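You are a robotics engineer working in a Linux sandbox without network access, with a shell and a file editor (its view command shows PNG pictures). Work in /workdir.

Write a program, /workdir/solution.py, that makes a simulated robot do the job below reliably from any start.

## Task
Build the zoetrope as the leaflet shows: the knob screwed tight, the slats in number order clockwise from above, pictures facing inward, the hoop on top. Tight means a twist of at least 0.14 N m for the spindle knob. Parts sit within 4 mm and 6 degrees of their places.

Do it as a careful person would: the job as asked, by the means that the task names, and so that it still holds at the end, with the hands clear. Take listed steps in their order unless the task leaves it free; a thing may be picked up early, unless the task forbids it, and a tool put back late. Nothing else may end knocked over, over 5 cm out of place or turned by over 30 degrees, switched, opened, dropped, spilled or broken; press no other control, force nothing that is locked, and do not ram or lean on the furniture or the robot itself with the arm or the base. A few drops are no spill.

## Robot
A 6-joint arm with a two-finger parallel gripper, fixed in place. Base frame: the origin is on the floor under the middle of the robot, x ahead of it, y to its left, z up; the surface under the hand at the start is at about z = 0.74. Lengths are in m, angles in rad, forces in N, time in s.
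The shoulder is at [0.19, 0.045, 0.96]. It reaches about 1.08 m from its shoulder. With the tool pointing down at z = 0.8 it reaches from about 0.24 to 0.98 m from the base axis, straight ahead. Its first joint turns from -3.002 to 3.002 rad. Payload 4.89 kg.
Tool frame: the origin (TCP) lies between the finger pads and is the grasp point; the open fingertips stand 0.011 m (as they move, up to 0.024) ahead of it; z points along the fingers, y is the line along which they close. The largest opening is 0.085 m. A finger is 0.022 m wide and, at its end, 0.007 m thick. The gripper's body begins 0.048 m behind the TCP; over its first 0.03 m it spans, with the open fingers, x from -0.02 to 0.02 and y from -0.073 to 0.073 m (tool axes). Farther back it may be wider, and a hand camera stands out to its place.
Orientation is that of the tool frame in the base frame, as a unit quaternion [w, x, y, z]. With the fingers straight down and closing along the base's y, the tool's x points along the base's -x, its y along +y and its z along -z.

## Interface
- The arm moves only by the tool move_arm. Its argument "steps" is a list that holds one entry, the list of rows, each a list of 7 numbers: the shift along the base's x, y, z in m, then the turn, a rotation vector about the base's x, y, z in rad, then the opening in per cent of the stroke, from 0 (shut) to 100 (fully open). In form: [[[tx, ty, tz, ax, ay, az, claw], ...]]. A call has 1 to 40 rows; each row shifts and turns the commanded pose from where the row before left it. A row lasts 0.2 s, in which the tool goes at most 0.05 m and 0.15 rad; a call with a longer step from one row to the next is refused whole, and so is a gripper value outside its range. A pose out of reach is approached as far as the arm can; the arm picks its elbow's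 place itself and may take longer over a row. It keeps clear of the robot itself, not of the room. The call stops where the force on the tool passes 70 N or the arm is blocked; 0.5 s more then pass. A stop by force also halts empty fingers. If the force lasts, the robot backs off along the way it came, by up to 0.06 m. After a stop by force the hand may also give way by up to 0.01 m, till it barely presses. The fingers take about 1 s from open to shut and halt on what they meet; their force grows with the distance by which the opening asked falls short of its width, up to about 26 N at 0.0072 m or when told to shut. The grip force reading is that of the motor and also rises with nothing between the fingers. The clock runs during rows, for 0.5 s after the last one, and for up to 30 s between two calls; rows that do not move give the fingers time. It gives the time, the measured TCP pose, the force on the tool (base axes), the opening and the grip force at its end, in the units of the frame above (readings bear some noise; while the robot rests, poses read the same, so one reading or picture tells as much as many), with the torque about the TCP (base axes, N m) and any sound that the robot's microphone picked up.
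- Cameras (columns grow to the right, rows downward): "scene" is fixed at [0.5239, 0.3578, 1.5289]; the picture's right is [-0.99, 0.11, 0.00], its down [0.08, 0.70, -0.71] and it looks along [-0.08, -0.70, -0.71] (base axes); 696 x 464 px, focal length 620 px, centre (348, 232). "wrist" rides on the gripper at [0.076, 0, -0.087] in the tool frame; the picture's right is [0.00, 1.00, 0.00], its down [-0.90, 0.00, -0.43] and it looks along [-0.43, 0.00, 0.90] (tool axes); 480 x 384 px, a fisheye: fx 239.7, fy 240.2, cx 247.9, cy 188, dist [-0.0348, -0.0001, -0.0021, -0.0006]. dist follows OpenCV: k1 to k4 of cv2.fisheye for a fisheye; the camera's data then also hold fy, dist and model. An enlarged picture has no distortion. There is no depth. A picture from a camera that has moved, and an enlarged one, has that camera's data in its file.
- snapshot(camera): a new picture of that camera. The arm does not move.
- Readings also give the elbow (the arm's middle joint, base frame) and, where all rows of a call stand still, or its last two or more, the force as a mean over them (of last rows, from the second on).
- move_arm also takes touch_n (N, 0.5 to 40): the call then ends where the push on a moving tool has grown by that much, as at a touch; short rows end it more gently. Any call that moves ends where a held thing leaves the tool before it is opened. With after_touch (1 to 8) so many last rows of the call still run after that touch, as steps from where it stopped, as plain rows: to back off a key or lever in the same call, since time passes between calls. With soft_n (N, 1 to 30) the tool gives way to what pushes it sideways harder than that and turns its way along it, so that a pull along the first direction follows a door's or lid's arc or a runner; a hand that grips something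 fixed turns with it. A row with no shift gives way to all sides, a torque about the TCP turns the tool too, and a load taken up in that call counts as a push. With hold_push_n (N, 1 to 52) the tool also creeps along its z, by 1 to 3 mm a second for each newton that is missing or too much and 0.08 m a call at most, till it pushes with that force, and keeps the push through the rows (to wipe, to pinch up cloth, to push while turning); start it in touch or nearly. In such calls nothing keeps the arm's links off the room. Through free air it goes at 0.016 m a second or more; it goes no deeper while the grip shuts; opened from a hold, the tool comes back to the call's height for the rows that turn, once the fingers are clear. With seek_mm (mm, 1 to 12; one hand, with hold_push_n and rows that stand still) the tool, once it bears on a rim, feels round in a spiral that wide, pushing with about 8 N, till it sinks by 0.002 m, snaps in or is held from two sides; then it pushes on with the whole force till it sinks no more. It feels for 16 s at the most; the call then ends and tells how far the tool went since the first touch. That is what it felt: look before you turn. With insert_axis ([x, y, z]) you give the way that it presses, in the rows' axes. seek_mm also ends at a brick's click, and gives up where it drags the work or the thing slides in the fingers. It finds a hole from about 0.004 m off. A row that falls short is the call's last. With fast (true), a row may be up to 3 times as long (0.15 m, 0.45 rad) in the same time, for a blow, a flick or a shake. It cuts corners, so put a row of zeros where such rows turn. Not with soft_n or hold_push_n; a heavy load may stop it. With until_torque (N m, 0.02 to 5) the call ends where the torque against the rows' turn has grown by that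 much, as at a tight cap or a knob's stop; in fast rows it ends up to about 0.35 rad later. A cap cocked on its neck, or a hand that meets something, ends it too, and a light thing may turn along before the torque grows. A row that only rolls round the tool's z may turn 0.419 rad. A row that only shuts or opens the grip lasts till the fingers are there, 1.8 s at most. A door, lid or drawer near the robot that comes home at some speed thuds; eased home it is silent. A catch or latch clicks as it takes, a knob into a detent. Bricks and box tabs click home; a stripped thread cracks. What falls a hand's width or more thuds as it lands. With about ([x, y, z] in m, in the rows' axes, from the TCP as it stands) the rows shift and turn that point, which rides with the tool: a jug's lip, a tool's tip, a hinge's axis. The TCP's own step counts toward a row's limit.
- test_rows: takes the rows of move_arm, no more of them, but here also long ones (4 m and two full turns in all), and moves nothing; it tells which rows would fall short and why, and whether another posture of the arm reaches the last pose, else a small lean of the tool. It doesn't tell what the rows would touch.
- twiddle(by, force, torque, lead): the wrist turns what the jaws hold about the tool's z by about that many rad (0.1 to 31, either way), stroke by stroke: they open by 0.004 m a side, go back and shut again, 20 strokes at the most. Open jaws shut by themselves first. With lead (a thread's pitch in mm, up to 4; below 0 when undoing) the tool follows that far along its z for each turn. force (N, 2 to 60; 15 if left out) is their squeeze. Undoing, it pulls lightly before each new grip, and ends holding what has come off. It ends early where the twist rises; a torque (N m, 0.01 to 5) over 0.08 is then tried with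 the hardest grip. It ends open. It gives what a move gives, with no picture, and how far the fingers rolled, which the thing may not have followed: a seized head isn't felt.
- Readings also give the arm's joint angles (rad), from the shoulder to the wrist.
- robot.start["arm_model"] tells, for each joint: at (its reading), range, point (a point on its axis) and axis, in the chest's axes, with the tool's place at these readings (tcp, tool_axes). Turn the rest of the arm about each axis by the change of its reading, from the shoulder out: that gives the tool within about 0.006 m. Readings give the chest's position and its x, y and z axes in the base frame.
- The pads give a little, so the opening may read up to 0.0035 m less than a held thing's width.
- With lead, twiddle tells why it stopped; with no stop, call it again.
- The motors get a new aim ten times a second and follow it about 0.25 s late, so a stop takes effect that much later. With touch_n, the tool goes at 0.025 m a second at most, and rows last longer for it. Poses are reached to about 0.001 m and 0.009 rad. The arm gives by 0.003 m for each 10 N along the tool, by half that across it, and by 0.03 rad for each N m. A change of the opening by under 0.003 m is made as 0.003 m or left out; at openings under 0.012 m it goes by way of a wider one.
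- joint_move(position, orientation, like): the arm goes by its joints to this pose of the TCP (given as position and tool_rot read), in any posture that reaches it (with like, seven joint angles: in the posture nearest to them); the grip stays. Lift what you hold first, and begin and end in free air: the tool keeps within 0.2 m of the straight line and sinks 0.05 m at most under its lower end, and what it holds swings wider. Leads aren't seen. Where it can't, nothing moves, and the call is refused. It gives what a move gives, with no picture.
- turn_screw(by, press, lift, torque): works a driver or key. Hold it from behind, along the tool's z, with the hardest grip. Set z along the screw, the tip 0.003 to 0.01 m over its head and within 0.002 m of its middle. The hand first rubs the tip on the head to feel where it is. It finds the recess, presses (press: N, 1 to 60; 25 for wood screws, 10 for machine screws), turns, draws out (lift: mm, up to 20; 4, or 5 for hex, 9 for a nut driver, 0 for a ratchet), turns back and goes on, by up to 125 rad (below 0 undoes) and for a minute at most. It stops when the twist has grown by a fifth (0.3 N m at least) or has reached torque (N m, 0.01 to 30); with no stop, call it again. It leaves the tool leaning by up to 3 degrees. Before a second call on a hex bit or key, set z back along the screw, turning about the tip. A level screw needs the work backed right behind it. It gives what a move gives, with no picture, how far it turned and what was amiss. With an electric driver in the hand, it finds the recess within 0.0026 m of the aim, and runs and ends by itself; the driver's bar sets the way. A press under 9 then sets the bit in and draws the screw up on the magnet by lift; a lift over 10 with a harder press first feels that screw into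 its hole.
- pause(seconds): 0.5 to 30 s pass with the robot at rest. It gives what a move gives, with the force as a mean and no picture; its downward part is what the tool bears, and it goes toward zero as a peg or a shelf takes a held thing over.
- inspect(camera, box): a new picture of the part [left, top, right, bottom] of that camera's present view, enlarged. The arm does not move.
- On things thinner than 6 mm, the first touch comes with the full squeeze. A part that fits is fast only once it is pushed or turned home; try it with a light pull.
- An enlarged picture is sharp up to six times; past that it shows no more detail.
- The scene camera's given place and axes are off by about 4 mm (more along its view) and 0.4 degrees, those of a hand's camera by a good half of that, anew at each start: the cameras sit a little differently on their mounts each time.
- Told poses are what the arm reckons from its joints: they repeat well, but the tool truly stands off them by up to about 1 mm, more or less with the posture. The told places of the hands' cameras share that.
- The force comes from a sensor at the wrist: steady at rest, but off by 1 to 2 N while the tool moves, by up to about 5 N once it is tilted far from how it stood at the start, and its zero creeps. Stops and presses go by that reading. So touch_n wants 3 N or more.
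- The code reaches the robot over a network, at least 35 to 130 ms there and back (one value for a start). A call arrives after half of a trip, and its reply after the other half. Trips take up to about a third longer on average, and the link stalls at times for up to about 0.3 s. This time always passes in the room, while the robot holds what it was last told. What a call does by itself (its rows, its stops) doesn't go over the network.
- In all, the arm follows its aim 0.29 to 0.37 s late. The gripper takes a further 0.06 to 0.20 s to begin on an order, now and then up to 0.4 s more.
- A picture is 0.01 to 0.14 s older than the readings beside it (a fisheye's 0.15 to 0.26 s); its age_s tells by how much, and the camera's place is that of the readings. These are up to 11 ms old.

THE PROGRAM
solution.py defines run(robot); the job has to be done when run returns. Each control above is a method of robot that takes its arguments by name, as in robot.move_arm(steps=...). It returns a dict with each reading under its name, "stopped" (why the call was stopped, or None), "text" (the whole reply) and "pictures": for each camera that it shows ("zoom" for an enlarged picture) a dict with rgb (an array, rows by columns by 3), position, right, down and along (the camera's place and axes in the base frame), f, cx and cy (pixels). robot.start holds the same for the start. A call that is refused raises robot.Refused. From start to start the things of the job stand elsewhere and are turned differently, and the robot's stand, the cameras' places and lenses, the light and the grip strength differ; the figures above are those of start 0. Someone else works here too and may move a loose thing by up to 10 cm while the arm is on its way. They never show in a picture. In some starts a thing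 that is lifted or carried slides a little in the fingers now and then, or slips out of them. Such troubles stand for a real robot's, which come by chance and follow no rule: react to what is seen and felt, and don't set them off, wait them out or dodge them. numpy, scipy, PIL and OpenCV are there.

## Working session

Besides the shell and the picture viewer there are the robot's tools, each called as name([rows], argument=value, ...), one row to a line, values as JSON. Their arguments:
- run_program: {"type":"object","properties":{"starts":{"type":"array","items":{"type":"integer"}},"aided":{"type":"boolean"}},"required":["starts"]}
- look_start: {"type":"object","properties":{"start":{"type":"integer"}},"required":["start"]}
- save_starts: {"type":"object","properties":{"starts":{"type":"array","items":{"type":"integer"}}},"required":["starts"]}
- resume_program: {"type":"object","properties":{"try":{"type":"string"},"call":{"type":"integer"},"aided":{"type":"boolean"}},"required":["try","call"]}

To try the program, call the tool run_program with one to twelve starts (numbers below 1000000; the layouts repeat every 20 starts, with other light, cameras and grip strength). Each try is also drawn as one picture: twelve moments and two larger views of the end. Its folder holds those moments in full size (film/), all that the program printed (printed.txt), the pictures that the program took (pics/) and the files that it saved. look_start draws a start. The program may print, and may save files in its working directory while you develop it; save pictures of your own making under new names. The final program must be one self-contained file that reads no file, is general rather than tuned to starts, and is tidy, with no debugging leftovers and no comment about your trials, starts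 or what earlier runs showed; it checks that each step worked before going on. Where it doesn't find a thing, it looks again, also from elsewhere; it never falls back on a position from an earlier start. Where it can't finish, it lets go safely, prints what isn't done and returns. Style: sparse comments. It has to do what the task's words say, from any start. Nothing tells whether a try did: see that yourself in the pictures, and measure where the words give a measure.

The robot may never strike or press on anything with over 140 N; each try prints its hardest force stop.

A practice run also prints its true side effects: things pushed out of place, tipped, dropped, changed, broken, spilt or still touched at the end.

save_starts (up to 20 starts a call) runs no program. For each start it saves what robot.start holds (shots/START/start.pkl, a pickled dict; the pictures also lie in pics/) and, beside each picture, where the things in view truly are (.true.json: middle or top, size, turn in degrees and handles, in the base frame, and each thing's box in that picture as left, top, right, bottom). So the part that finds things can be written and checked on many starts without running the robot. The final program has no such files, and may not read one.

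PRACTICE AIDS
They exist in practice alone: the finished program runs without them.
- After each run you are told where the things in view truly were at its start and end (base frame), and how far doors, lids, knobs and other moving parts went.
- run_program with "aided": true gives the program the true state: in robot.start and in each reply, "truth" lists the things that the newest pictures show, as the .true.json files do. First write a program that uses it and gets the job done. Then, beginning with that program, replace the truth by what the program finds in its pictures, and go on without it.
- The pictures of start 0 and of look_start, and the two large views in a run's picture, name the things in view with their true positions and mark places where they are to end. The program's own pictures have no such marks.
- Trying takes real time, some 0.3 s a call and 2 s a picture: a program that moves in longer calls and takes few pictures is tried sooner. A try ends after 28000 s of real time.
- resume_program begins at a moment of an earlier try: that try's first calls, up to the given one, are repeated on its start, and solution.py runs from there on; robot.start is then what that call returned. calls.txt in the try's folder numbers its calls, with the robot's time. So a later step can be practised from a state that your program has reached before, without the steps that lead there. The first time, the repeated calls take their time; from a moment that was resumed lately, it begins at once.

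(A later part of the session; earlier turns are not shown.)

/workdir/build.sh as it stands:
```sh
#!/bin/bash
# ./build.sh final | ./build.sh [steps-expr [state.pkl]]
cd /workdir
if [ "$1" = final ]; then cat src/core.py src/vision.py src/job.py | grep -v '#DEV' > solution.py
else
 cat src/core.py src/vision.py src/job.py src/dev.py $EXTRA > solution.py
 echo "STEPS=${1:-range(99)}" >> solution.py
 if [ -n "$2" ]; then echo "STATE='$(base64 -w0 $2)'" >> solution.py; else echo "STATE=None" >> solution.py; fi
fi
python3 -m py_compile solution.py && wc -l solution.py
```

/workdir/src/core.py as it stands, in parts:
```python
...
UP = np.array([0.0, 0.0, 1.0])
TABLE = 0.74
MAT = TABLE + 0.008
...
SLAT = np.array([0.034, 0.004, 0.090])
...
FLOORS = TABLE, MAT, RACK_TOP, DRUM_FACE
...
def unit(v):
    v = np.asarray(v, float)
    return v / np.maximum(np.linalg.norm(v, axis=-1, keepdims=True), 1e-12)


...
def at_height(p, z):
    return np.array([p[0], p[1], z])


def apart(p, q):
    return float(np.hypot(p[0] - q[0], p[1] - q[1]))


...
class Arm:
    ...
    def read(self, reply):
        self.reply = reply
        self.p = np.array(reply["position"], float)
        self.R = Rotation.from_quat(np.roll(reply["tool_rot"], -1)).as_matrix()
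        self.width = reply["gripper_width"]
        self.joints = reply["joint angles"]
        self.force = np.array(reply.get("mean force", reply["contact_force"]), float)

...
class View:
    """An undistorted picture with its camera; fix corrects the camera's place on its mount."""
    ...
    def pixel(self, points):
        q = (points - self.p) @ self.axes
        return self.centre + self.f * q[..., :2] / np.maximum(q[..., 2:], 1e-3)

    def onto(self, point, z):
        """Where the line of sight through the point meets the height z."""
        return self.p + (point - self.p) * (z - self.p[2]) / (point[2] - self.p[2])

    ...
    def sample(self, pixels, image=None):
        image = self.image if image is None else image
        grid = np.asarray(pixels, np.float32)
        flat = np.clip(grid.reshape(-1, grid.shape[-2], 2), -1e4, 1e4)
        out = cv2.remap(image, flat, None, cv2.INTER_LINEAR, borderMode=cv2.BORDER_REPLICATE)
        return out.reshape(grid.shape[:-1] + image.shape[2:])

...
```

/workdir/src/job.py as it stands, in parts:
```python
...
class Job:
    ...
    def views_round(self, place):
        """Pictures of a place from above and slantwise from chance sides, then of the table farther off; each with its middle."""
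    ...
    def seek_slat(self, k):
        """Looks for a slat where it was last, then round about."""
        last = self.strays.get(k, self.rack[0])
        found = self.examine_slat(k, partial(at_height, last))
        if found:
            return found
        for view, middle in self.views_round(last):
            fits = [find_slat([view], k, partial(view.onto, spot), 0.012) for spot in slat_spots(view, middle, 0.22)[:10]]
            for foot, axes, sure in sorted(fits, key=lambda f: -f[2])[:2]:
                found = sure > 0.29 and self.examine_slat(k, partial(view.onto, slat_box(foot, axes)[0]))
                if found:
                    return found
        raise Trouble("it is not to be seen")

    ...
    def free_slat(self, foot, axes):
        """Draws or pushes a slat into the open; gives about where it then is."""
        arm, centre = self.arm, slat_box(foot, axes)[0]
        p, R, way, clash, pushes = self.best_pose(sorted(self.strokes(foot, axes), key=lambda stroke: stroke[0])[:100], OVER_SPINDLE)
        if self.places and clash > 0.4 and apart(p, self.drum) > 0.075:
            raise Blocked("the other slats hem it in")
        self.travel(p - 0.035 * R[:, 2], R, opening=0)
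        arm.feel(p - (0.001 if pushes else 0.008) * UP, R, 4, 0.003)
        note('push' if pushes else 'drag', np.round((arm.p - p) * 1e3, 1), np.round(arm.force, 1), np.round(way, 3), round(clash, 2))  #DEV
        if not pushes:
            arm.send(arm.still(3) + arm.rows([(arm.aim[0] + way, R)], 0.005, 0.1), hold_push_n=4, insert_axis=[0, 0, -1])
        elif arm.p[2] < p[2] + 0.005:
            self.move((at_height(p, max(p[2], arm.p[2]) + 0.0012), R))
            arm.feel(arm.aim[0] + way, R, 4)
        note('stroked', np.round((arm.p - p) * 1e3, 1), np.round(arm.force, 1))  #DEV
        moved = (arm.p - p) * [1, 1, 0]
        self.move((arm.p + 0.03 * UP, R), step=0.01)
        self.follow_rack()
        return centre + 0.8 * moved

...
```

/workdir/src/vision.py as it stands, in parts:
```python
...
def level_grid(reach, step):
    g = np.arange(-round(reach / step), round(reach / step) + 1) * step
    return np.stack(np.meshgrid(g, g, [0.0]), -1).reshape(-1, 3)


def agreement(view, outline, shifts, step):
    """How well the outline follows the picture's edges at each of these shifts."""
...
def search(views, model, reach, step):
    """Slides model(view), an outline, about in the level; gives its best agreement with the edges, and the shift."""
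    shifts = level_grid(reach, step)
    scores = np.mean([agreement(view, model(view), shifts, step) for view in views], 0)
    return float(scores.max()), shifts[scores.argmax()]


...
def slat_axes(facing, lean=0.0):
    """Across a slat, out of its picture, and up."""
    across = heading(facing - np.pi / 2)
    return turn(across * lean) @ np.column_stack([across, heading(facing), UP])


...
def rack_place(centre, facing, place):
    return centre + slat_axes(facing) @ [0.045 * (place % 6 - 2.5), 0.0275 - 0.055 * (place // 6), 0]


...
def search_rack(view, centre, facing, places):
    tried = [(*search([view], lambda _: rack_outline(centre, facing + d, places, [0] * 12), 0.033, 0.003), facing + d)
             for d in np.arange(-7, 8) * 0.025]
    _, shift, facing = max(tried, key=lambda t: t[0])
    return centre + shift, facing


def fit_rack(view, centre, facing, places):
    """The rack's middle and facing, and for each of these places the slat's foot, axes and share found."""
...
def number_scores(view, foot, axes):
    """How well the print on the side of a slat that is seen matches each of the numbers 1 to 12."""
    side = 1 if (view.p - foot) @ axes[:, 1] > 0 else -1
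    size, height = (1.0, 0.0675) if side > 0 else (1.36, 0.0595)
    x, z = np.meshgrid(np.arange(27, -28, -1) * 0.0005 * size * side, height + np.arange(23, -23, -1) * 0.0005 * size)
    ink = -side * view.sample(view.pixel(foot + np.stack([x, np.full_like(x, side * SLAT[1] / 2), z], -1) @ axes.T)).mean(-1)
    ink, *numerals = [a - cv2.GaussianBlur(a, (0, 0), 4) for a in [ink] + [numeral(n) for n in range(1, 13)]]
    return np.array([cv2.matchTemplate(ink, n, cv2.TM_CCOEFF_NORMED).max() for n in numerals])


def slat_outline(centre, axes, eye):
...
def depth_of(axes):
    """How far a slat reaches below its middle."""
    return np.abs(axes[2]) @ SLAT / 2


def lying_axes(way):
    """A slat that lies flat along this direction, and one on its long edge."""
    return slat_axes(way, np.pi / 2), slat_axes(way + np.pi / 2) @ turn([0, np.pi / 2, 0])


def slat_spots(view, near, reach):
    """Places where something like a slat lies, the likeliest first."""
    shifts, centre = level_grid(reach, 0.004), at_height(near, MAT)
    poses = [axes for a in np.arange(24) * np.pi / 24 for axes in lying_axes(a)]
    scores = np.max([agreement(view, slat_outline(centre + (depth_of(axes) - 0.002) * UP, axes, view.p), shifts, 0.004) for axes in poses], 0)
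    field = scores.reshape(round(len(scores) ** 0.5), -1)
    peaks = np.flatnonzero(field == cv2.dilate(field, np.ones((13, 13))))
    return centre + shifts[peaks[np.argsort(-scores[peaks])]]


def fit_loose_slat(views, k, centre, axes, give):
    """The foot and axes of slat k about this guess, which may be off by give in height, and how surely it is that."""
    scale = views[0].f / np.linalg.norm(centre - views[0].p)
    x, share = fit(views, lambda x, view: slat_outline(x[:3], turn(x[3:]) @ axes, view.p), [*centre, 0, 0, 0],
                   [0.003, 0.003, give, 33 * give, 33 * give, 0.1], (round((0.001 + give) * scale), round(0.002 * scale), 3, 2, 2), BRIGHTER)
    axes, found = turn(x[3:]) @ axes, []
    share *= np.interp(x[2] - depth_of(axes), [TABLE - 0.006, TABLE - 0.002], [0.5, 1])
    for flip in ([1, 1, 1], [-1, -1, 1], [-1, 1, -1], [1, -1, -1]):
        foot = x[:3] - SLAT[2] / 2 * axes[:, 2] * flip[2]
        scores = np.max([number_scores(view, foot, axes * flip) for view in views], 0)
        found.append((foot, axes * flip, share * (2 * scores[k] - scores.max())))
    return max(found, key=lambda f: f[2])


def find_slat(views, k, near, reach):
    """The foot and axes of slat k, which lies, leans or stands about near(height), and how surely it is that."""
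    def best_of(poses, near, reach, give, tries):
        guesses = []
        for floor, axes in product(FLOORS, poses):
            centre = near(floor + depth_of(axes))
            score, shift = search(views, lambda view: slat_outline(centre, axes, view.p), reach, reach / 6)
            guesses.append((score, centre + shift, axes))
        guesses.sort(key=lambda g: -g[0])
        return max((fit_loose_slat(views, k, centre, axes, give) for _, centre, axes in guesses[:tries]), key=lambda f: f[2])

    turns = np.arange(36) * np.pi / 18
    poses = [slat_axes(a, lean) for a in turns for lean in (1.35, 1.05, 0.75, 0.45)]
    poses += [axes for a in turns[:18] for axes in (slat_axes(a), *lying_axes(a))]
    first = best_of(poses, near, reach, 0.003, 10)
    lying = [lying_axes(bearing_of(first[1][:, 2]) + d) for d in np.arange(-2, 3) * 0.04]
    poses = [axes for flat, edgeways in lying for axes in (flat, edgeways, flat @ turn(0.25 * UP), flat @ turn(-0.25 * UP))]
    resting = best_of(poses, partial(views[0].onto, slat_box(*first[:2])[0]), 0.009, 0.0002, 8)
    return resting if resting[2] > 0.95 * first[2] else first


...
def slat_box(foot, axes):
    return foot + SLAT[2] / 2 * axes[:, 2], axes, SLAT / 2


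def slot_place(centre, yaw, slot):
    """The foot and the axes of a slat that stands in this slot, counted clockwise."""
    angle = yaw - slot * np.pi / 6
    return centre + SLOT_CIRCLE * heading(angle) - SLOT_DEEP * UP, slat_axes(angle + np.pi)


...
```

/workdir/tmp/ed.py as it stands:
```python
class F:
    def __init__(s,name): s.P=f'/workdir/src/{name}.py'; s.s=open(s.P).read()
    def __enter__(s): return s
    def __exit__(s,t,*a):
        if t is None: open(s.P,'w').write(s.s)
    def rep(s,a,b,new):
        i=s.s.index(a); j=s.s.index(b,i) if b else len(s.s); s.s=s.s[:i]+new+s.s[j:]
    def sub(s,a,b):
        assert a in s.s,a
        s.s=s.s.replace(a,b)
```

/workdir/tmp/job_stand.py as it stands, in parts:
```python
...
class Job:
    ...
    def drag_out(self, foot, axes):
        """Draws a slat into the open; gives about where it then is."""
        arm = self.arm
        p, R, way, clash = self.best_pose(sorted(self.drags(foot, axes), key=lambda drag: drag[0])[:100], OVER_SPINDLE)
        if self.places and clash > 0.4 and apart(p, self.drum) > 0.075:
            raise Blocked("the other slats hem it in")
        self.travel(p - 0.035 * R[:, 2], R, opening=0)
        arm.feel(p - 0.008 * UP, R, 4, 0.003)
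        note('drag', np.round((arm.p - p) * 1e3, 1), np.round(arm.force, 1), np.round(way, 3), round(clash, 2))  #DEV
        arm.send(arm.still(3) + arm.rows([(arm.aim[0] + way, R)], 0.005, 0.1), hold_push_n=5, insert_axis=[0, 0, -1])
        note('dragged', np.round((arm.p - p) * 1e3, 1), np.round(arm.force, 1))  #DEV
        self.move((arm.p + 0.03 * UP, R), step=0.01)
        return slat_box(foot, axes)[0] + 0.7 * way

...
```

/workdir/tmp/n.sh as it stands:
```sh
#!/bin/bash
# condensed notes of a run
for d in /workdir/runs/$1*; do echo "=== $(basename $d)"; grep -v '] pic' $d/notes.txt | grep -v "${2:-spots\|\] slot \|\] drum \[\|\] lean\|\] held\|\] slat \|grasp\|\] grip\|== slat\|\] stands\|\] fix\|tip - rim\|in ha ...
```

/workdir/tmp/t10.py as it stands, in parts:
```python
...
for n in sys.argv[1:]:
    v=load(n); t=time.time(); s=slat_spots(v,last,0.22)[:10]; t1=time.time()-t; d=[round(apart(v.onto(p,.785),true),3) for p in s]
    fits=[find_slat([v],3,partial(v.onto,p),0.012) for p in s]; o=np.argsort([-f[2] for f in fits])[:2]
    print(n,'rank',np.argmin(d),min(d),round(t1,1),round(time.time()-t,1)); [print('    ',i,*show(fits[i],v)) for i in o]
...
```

```bash
cd /workdir/tmp; cat > e.py <<'E'
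from ed import F
s=open('../src/vision.py').read()
a=s.index('def slat_spots('); b=s.index('def fit_loose_slat(')
s=s[:a]+'''def slat_spots(view, near, standing):
    """The middles of what looks like a lying slat round there, or like a standing one; the likeliest first."""
    shifts, turns, scores, middles = level_grid(0.22, 0.004), np.arange(24) * np.pi / 24, [], []
    poses = [slat_axes(2 * a, lean) for a in turns for lean in (0.1, 0.5, 0.9)] if standing else [axes for a in turns for axes in lying_axes(a)]
    for axes in poses:
        middles.append(at_height(near, MAT - 0.002 + depth_of(axes)))
        shown = np.abs(unit(view.p - middles[-1] - shifts) @ axes[:, 1])
        scores.append(agreement(view, slat_outline(middles[-1], axes, view.p), shifts, 0.004) * np.clip(4 * shown, 0.8 * (not standing), 1))
    best, pose = np.max(scores, 0), np.argmax(scores, 0)
    field = best.reshape(round(len(best) ** 0.5), -1)
    peaks = np.flatnonzero(field == cv2.dilate(field, np.ones((13, 13))))
    return [middles[pose[i]] + shifts[i] for i in peaks[np.argsort(-best[peaks])]]


'''+s[b:]
open('../src/vision.py','w').write(s)
with F('vision') as f:
    f.sub('''    return np.array([cv2.matchTemplate(ink, n, cv2.TM_CCOEFF_NORMED).max() for n in numerals])''',
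          '''    return min(1.0, ink[12:-12, 16:-16].std() / 3) * np.array([cv2.matchTemplate(ink, n, cv2.TM_CCOEFF_NORMED).max() for n in numerals])''')
    f.sub('for lean in (1.35, 1.05, 0.75, 0.45)]','for lean in (1.35, 1.05, 0.75, 0.45, 0.2)]')
with F('job') as f:
    f.sub('''        for view, middle in self.views_round(last):
            fits = [find_slat([view], k, partial(view.onto, spot), 0.012) for spot in slat_spots(view, middle, 0.22)[:10]]
''','''        others = [slat_box(*slot_place(self.drum, self.yaw, j))[0] for j in self.standing]
        others += [rack_place(*self.rack, place) + SLAT[2] / 2 * UP for j, place in self.places.items() if j != k]
        for view, middle in self.views_round(last):
            upright = [spot for spot in slat_spots(view, middle, True) if all(apart(view.onto(spot, p[2]), p) > 0.02 for p in others)]
            fits = [find_slat([view], k, partial(view.onto, spot), 0.012) for spot in slat_spots(view, middle, False)[:7] + upright[:4]]
''')
    f.sub('hold_push_n=4, insert_axis','hold_push_n=5, insert_axis')
E
python3 e.py; python3 - <<'E'
s=open('t10.py').read()
s=s.replace("s=slat_spots(v,last,0.22)[:10]","s=slat_spots(v,last,False)[:7]+slat_spots(v,last,True)[:4]")
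open('t10.py','w').write(s)
E
cat > t11.py <<'E'
from lib import *
note=lambda *a:None
def load(run,n):
    f=f'../runs/{run}/pics/{n}_zoom'; j=json.load(open(f+'.json')); j['rgb']=np.array(PIL.Image.open(f+'.png').convert('RGB')); return View(j)
for run,ns,true,last,k in (('058_start129',(304,332,363),(.033,-.685,.765),(.12,-.63,.75),1),('054_start82',(545,551),(0.28,-0.69,0.779),(.306,-.666,.8),11),('059_start93',(641,),(.245,-.545,.754),(.22,-.64,.75),6)):
  for n in ns:
    v=load(run,n); true=np.array(true); s=slat_spots(v,np.array(last),False)[:14]; d=[round(apart(v.onto(p,true[2]),true),3) for p in s]; r=find_slat([v],k,partial(v.onto,s[np.argmin(d)]),0.012)
    print(run,n,np.argmin(d),min(d),r[1][2].round(2),round(r[2],2),flush=True)
# ink of rack numerals
import re
def ink(view,foot,axes):
    side=1; size,height=1.0,0.0675
    x, z = np.meshgrid(np.arange(27, -28, -1) * 0.0005 * size * side, height + np.arange(23, -23, -1) * 0.0005 * size)
    a = view.sample(view.pixel(foot + np.stack([x, np.full_like(x, side * SLAT[1] / 2), z], -1) @ axes.T)).mean(-1)
    return round(float((a-cv2.GaussianBlur(a,(0,0),4))[12:-12,16:-16].std()),1)
for run,n,c,fa in (('059_start93',224,(.2525,-.6865),136),('059_start88',220,(.1805,-.691),133)):
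    v=load(run,n); c,fa=search_rack(v,np.array([*c,MAT]),np.radians(fa),range(12)); print([ink(v,f,a) for f,a,_ in fit_rack(v,c,fa,range(12))[2].values()])
E
python3 t10.py 359 375 379 > o1.txt 2>&1 & python3 t11.py > o2.txt 2>&1; wait; cat o1.txt o2.txt
```

```text
359 rank 9 0.005 4.4 17.5
     9 [0 2 7] [-0.03 -0.19  0.98] 0.51 ink 12.4
     10 [ 96 -67  -4] [ 0.14 -0.67 -0.73] 0.39 ink 20.8
    at truth [0 2 7] [-0.02 -0.19  0.98] 0.52 ink 12.5
375 rank 8 0.029 4.3 17.3
     3 [ 72 227  83] [ 0.15 -0.16  0.97] 0.37 ink 12.4
     7 [51 72 77] [ 0.05 -0.49 -0.87] 0.34 ink 7.8
    at truth [0 3 0] [ 0.   -0.08  1.  ] 0.63 ink 18.1
379 rank 7 0.019 4.5 18.0
     4 [131 -52   8] [ 0.05 -0.34  0.94] 0.36 ink 9.3
     2 [ 77 190   7] [ 0.04 -0.01  1.  ] 0.3 ink 19.7
    at truth [-2  3  0] [ 0.01 -0.07  1.  ] 0.64 ink 24.0
058_start129 304 6 0.005 [-0.25 -0.18 -0.95] 0.11
058_start129 332 0 0.001 [1. 0. 0.] 0.3
058_start129 363 2 0.004 [ 1. -0.  0.] 0.86
054_start82 545 0 0.001 [1.   0.03 0.02] 0.77
054_start82 551 0 0.006 [ 1.   -0.01  0.  ] 0.36
059_start93 641 0 0.011 [-0.49 -0.87 -0.05] 0.88
[17.1, 20.1, 17.7, 24.8, 18.0, 20.6, 24.7, 16.1, 18.8, 18.3, 20.4, 22.9]
[20.7, 24.3, 22.2, 28.6, 21.8, 23.9, 29.7, 20.6, 23.4, 21.5, 24.9, 27.0]
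```

```bash
cd /workdir/tmp; sed -i 's/partial(v.onto,p),0.012) for p in s\]/partial(v.onto,p),0.012 if i<7 else 0.03) for i,p in enumerate(s)]/' t10.py; python3 t10.py 359 375 > o1.txt 2>&1 & python3 t10.py 379 337 > o2.txt 2>&1; wait; cat o1.txt o2.txt
```

```text
359 rank 9 0.005 5.0 18.8
     9 [0 2 6] [-0.02 -0.19  0.98] 0.5 ink 12.6
     8 [  59 -125    9] [-0.19  0.38  0.9 ] 0.46 ink 10.5
    at truth [0 2 7] [-0.02 -0.19  0.98] 0.52 ink 12.5
375 rank 8 0.029 4.9 18.8
     3 [ 72 227  83] [ 0.15 -0.16  0.97] 0.37 ink 12.4
     5 [97 28 20] [-0.11  0.49  0.87] 0.3 ink 28.1
    at truth [0 3 0] [ 0.   -0.08  1.  ] 0.63 ink 18.1
379 rank 7 0.019 4.9 18.7
     4 [131 -52   8] [ 0.05 -0.34  0.94] 0.36 ink 9.3
     2 [ 77 190   7] [ 0.04 -0.01  1.  ] 0.3 ink 19.7
    at truth [-2  3  0] [ 0.01 -0.07  1.  ] 0.64 ink 24.0
337 rank 4 0.025 5.3 19.5
     9 [ 28 -99  20] [ 0.03 -0.24 -0.97] 0.45 ink 44.9
     1 [  59 -118    6] [ 0.01 -0.23  0.97] 0.44 ink 42.8
    at truth [-7  5  0] [ 0.04 -0.23 -0.97] 0.16 ink 3.4
```

```bash
cd /workdir/tmp; cat > e.py <<'E'
from ed import F
with F('vision') as f:
    f.sub('''def slat_spots(view, near, standing):''','''def shade_of(view, centre, axes, shifts):
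    """At each of these shifts, how well a slat that stands there would be borne out by the darkness of its ends."""
    if abs(axes[2, 2]) < 0.5:
        return np.ones(len(shifts))
    ends = centre + np.array(list(product((-0.01, 0, 0.01), [0], (-0.041, 0.042)))) @ axes.T
    return np.interp(view.sample(view.pixel(ends + shifts[:, None])).mean((1, 2)) / view.light, [0.55, 0.95], [1, 0.3])


def slat_agreement(view, centre, axes, shifts, step):
    return agreement(view, slat_outline(centre, axes, view.p), shifts, step) * shade_of(view, centre, axes, shifts)


def slat_spots(view, near, standing):''')
    f.sub('scores.append(agreement(view, slat_outline(middles[-1], axes, view.p), shifts, 0.004) * np','scores.append(slat_agreement(view, middles[-1], axes, shifts, 0.004) * np')
    f.sub('''        guesses = []
        for floor, axes in product(FLOORS, poses):
            centre = near(floor + depth_of(axes))
            score, shift = search(views, lambda view: slat_outline(centre, axes, view.p), reach, reach / 6)
            guesses.append((score, centre + shift, axes))
''','''        guesses, shifts = [], level_grid(reach, reach / 6)
        for floor, axes in product(FLOORS, poses):
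            centre = near(floor + depth_of(axes))
            scores = np.mean([slat_agreement(view, centre, axes, shifts, reach / 6) for view in views], 0)
            guesses.append((scores.max(), centre + shifts[scores.argmax()], axes))
''')
    f.sub('''    share *= np.interp(x[2] - depth_of(axes), [TABLE - 0.006, TABLE - 0.002], [0.5, 1])
''','''    share *= np.interp(x[2] - depth_of(axes), [TABLE - 0.006, TABLE - 0.002], [0.5, 1])
    share *= max(shade_of(view, x[:3], axes, np.zeros((1, 3)))[0] for view in views) ** 0.5
''')
with F('core') as f:
    f.sub('''        self.f = picture["f"]
''','''        self.f, self.light = picture["f"], float(self.image.mean())
''')
with F('job') as f:
    f.sub('partial(view.onto, spot), 0.012) for spot in slat_spots','partial(view.onto, spot), 0.018) for spot in slat_spots')
E
python3 e.py; sed -i 's/0.012 if i<7 else 0.03/0.018/' t10.py; python3 t10.py 359 375 > o1.txt 2>&1 & python3 t10.py 379 337 > o2.txt 2>&1; wait; cat o1.txt o2.txt; python3 t11.py > o1.txt 2>&1 & python3 t6.py 052_start129 036_start84 > o2.txt; wait; cat o1.txt o2.txt
```

```text
359 rank 8 0.005 5.5 22.2
     8 [0 2 7] [-0.02 -0.19  0.98] 0.52 ink 12.4
     9 [-2 19 78] [-0.05 -0.16  0.99] 0.39 ink 11.9
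    at truth [0 2 7] [-0.02 -0.19  0.98] 0.52 ink 12.5
375 rank 7 0.029 5.9 21.0
     5 [62 73 77] [-0.09 -0.42 -0.9 ] 0.3 ink 4.8
     8 [76 47 20] [ 0.04  0.43 -0.9 ] 0.29 ink 3.9
    at truth [0 3 0] [ 0.   -0.08  1.  ] 0.63 ink 18.1
379 rank 7 0.019 5.7 21.8
     7 [-2  3 -1] [ 0.01 -0.07  1.  ] 0.66 ink 23.3
     4 [130 -52  10] [ 0.1  -0.36  0.93] 0.32 ink 7.9
    at truth [-2  3  0] [ 0.01 -0.07  1.  ] 0.64 ink 24.0
337 rank 4 0.025 5.7 20.2
     1 [  58 -120   -2] [ 0.02 -0.24  0.97] 0.42 ink 42.6
     6 [  98 -101   78] [-0.01 -0.23 -0.97] 0.35 ink 44.6
    at truth [-7  5  0] [ 0.04 -0.23 -0.97] 0.16 ink 3.4
058_start129 304 6 0.005 [-0.22 -0.18 -0.96] 0.09
058_start129 332 0 0.001 [1. 0. 0.] 0.3
058_start129 363 2 0.004 [ 1. -0.  0.] 0.86
054_start82 545 0 0.001 [1.   0.03 0.02] 0.77
054_start82 551 0 0.006 [ 1.   -0.01  0.  ] 0.36
059_start93 641 0 0.011 [-0.49 -0.87 -0.05] 0.88
[17.1, 20.1, 17.7, 24.8, 18.0, 20.6, 24.7, 16.1, 18.8, 18.3, 20.4, 22.9]
[20.7, 24.3, 22.2, 28.6, 21.8, 23.9, 29.7, 20.6, 23.4, 21.5, 24.9, 27.0]
052_start129 7 1 z 0.7426 old [ 0.03 -1.   -0.01] 0.71 | new [ 0.  -0.1 -0.1] [ 0.   -1.   -0.01] 0.71
052_start129 9 1 z 0.7505 old [-0.   -1.    0.01] 0.83 | new [ 0.1 -0.1 -0.2] [ 0.   -1.    0.01] 0.8
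052_start129 18 2 z 0.7433 old [-0.  1.  0.] 0.72 | new [ 0.1  0.  -0.4] [-0.  1.  0.] 0.74
052_start129 20 2 z 0.7511 old [-0.    1.    0.01] 0.73 | new [-0.1 -0.1 -0.4] [-0.    1.    0.01] 0.8
052_start129 110 5 z 0.7857 old [-0.01 -0.04  1.  ] 0.62 | new [ 0.  0. -0.] [-0.01 -0.04  1.  ] 0.6
052_start129 140 1 z 0.7506 old [-0.01 -1.    0.01] 0.83 | new [ 0. -0.  0.] [-0.01 -1.    0.01] 0.83
036_start84 2 2 z 0.7622 old [ 0.07 -0.96 -0.26] 0.49 | new [-0.1 -0.   0.1] [ 0.07 -0.96 -0.26] 0.49
036_start84 4 2 z 0.7491 old [-0.01 -1.   -0.  ] 0.87 | new [-0.  0.  0.] [-0.01 -1.   -0.01] 0.87
036_start84 10 3 z 0.7647 old [ 1.   -0.01 -0.  ] 0.55 | new [ 0.  -0.1  0.1] [ 1.   -0.01 -0.  ] 0.58
036_start84 12 3 z 0.7497 old [0.04 1.   0.  ] 0.84 | new [0. 0. 0.] [0.01 1.   0.  ] 0.84
```

```bash
cd /workdir; cp src/x_drop5.py src/x_drop6.py; cat >> src/x_drop6.py <<'E'
_strokes=Job.strokes
def strokes(self,*a): return [s for s in _strokes(self,*a) if s[-1] or len(FREED)>1]
Job.strokes=strokes
LIMIT=200
E
EXTRA=src/x_drop6.py ./build.sh '[7,9,11]' runs/042_start129/state7.pkl
```

```text
2097 solution.py
```

resume_program(try="042_start129", call=188, aided=true)

```text
start 129: the program ran to its end; ended at 550 s after 195 calls; force stops 0; side effects: none; picture: runs/061_start129/film.png
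truly, at the start (base frame, m): wooden column middle [0.499, -0.441, 0.763], turned 103.0 degrees; brass collar middle [0.624, -0.247, 0.752], turned -70.0 degrees; ball bearing middle [0.614, -0.408, 0.744], turned -8.0 degrees; drum floor middle [0.439, -0.24, 0.762], turned 49.0 degrees; brass collar middle [0.196, -0.37, 0.744], turned 76.0 degrees; picture slat middle [0.134, -0.762, 0.793], turned -132.0 degrees; picture slat middle [0.122, -0.692, 0.793], turned -132.0 degrees; picture slat middle [0.074, -0.829, 0.793], turned -132.0 degrees; picture slat middle [0.003, -0.826, 0.793], turned -132.0 degrees; picture slat middle [0.063, -0.759, 0.793], turned -132.0 degrees; picture slat middle [0.104, -0.796, 0.793], turned -132.0 degrees; picture slat middle [0.152, -0.658, 0.793], turned -132.0 degrees; picture slat middle [0.163, -0.728, 0.793], turned -132.0 degrees; picture slat middle [0.033, -0.793, 0.793], turned -132.0 degrees; picture slat middle [0.044, -0.863, 0.793], turned -132.0 degrees; picture slat middle [0.092, -0.725, 0.793], turned -132.0 degrees
truly, at the end (base frame, m): brass collar middle [0.261, -0.481, 0.838], turned -78.0 degrees; drum floor middle [0.26, -0.481, 0.819], turned 1.0 degrees; picture slat middle [0.14, -0.75, 0.793], turned -130.0 degrees; picture slat middle [0.438, -0.239, 0.75], turned -165.0 degrees; picture slat middle [0.082, -0.819, 0.793], turned -130.0 degrees; picture slat middle [0.438, -0.238, 0.754], turned -165.0 degrees; picture slat middle [0.069, -0.749, 0.793], turned -130.0 degrees; picture slat middle [0.111, -0.784, 0.793], turned -130.0 degrees; picture slat middle [0.157, -0.646, 0.793], turned -130.0 degrees; picture slat middle [0.17, -0.716, 0.793], turned -130.0 degrees; picture slat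 middle [0.04, -0.783, 0.793], turned -130.0 degrees; picture slat middle [0.053, -0.853, 0.793], turned -130.0 degrees; picture slat middle [0.099, -0.714, 0.793], turned -130.0 degrees; picture slat middle [0.199, -0.681, 0.793], turned -130.0 degrees; top hoop middle [-0.081, -0.623, 0.755], turned -54.0 degrees; spindle knob middle [0.261, -0.481, 0.858], turned 135.0 degrees
Trouble with slat 2: dropped on purpose
Trouble with slat 2: laid down
Trouble with slat 4: dropped on purpose
Trouble with slat 4: laid down
The zoetrope is built.
```

```bash
cd /workdir; tmp/n.sh 061 'zzzz\|spots\|slots\|count'
```

```text
=== 061_start129
0,0 == reading the slats' numbers 239
3,1 rough rack 0.7 [ 0.0877 -0.7532 0.748 ] 2.42
6,2 rack (array([ 0.0975, -0.7593, 0.748 ]), np.float64(2.4201478400176577)) [ 4 9 5 11 2 7 10 3 6 1
6,2 == slat 2 244
9,3 slat 2 [ 0.1215 -0.6904 0.748 ] 1.0 0.88 [ 0.1 -0. ]
16,3 grip 0.0039 [-0.2 -0.6 -1.2] [-0.3 0.9 0.3]
18,3 lean 0 0
22,3 TROUBLE dropped on purpose
25,3 == slat 2 264
31,5 slat 2 [ 0.1216 -0.6907 0.748 ] 0.45 0.07 [-0. -0.3]
34,6 follow [-1.7 -0.3 0. ] 0.0 0.79
40,8 loose [ 0.0877 -0.6781 0.7598] [ 1. -0.001 -0.003] 0.59
42,8 pose -1.59 lean -0.2 crowd 0.11 [ 0.124 -0.624 0.764]
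45,8 push [-0.6 2.5 9.8] [-0.1 0.7 1.3] [-0.069 -0.041 0. ] 0.06
45,8 stroked [-0.6 2.5 9.8] [-0.1 0.7 1.3]
49,9 follow [0.1 0.1 0. ] 0.001 0.77
55,11 loose [ 0.0882 -0.6781 0.7591] [ 1. -0.002 0.001] 0.64
57,11 pose -0.23 lean -0.2 crowd 0.11 [ 0.124 -0.624 0.764]
60,11 push [0.3 1.2 9.6] [-0.1 0.2 1. ] [-0.068 -0.041 0. ] 0.06
60,11 stroked [0.3 1.2 9.6] [-0.1 0.2 1. ]
64,12 follow [-0.2 0.1 0. ] -0.001 0.77
70,14 loose [ 0.0882 -0.678 0.759 ] [ 1. -0.002 0. ] 0.64
72,14 pose -1.59 lean -0.2 crowd 0.11 [ 0.124 -0.624 0.764]
75,14 push [-1.3 1.2 9.7] [0. 0.9 0.5] [-0.068 -0.041 0. ] 0.06
75,14 stroked [-1.3 1.2 9.7] [0. 0.9 0.5]
79,15 follow [0.3 0. 0. ] -0.0 0.77
85,17 loose [ 0.0884 -0.6779 0.7591] [ 1. -0.003 0.001] 0.65
87,17 pose -0.03 lean 0.09 crowd 0.0 [ 0.097 -0.647 0.776]
90,17 drag [-0.1 5.6 3.2] [-0.5 1.5 0.2] [0.016 0.058 0. ] 0.01
91,17 stroked [15.2 62.5 -5. ] [-0.8 -2.3 4.9]
92,17 ASTRAY [ -0.1 0.4 -10.7] {}
96,18 follow [ 5.7 12.1 0. ] 0.021 0.75
103,20 loose [ 0.0953 -0.6664 0.7584] [0.411 0.91 0.05 ] 0.57
109,22 loose [ 0.0946 -0.6676 0.7593] [0.406 0.914 0.014] 0.65
111,22 pose 3.09 lean -0.4 crowd 0.25 [ 0.087 -0.662 0.779]
115,22 grip 0.034 [0.5 0.6 2.2] [-0.3 0.8 -0.3]
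117,22 clear [-0.028 0.028 0.005] 0.2 4.31
120,22 pose 0.14 lean -0.43 crowd 0.0 [ 0.438 -0.239 0.776]
125,22 TROUBLE laid down
127,22 == slat 4 442
133,24 slat 4 [ 0.0099 -0.816 0.748 ] 1.0 0.9 [ 1.7 -0.4]
140,24 grip 0.0039 [-0.2 -0.4 0. ] [-0.6 1.1 0.4]
142,24 lean 0 0
144,24 TROUBLE dropped on purpose
147,24 == slat 4 465
153,26 slat 4 [ 0.0108 -0.8167 0.748 ] 0.36 0.12 [ 0.7 -0.4]
156,27 follow [-0.9 -0.3 0. ] 0.004 0.8
162,29 loose [ 0.2288 -0.407 0.7885] [-0.079 -0.44 0.895] 0.28
168,31 loose [ 0.2116 -0.4212 0.7806] [-0.046 -0.399 0.916] 0.18
177,34 loose [ 0.1401 -0.4461 0.743 ] [ 0.001 1. -0.012] 0.73
179,34 pose 2.14 lean 0.07 crowd 0.0 [ 0.12 -0.445 0.763]
183,34 grip 0.034 [-0.5 -0.2 0.5] [0.4 1.6 2.5]
185,34 clear [-0.037 0.015 0.005] 0.3 4.01
188,34 pose 0.11 lean 0.07 crowd 0.0 [ 0.444 -0.26 0.773]
193,34 TROUBLE laid down
```

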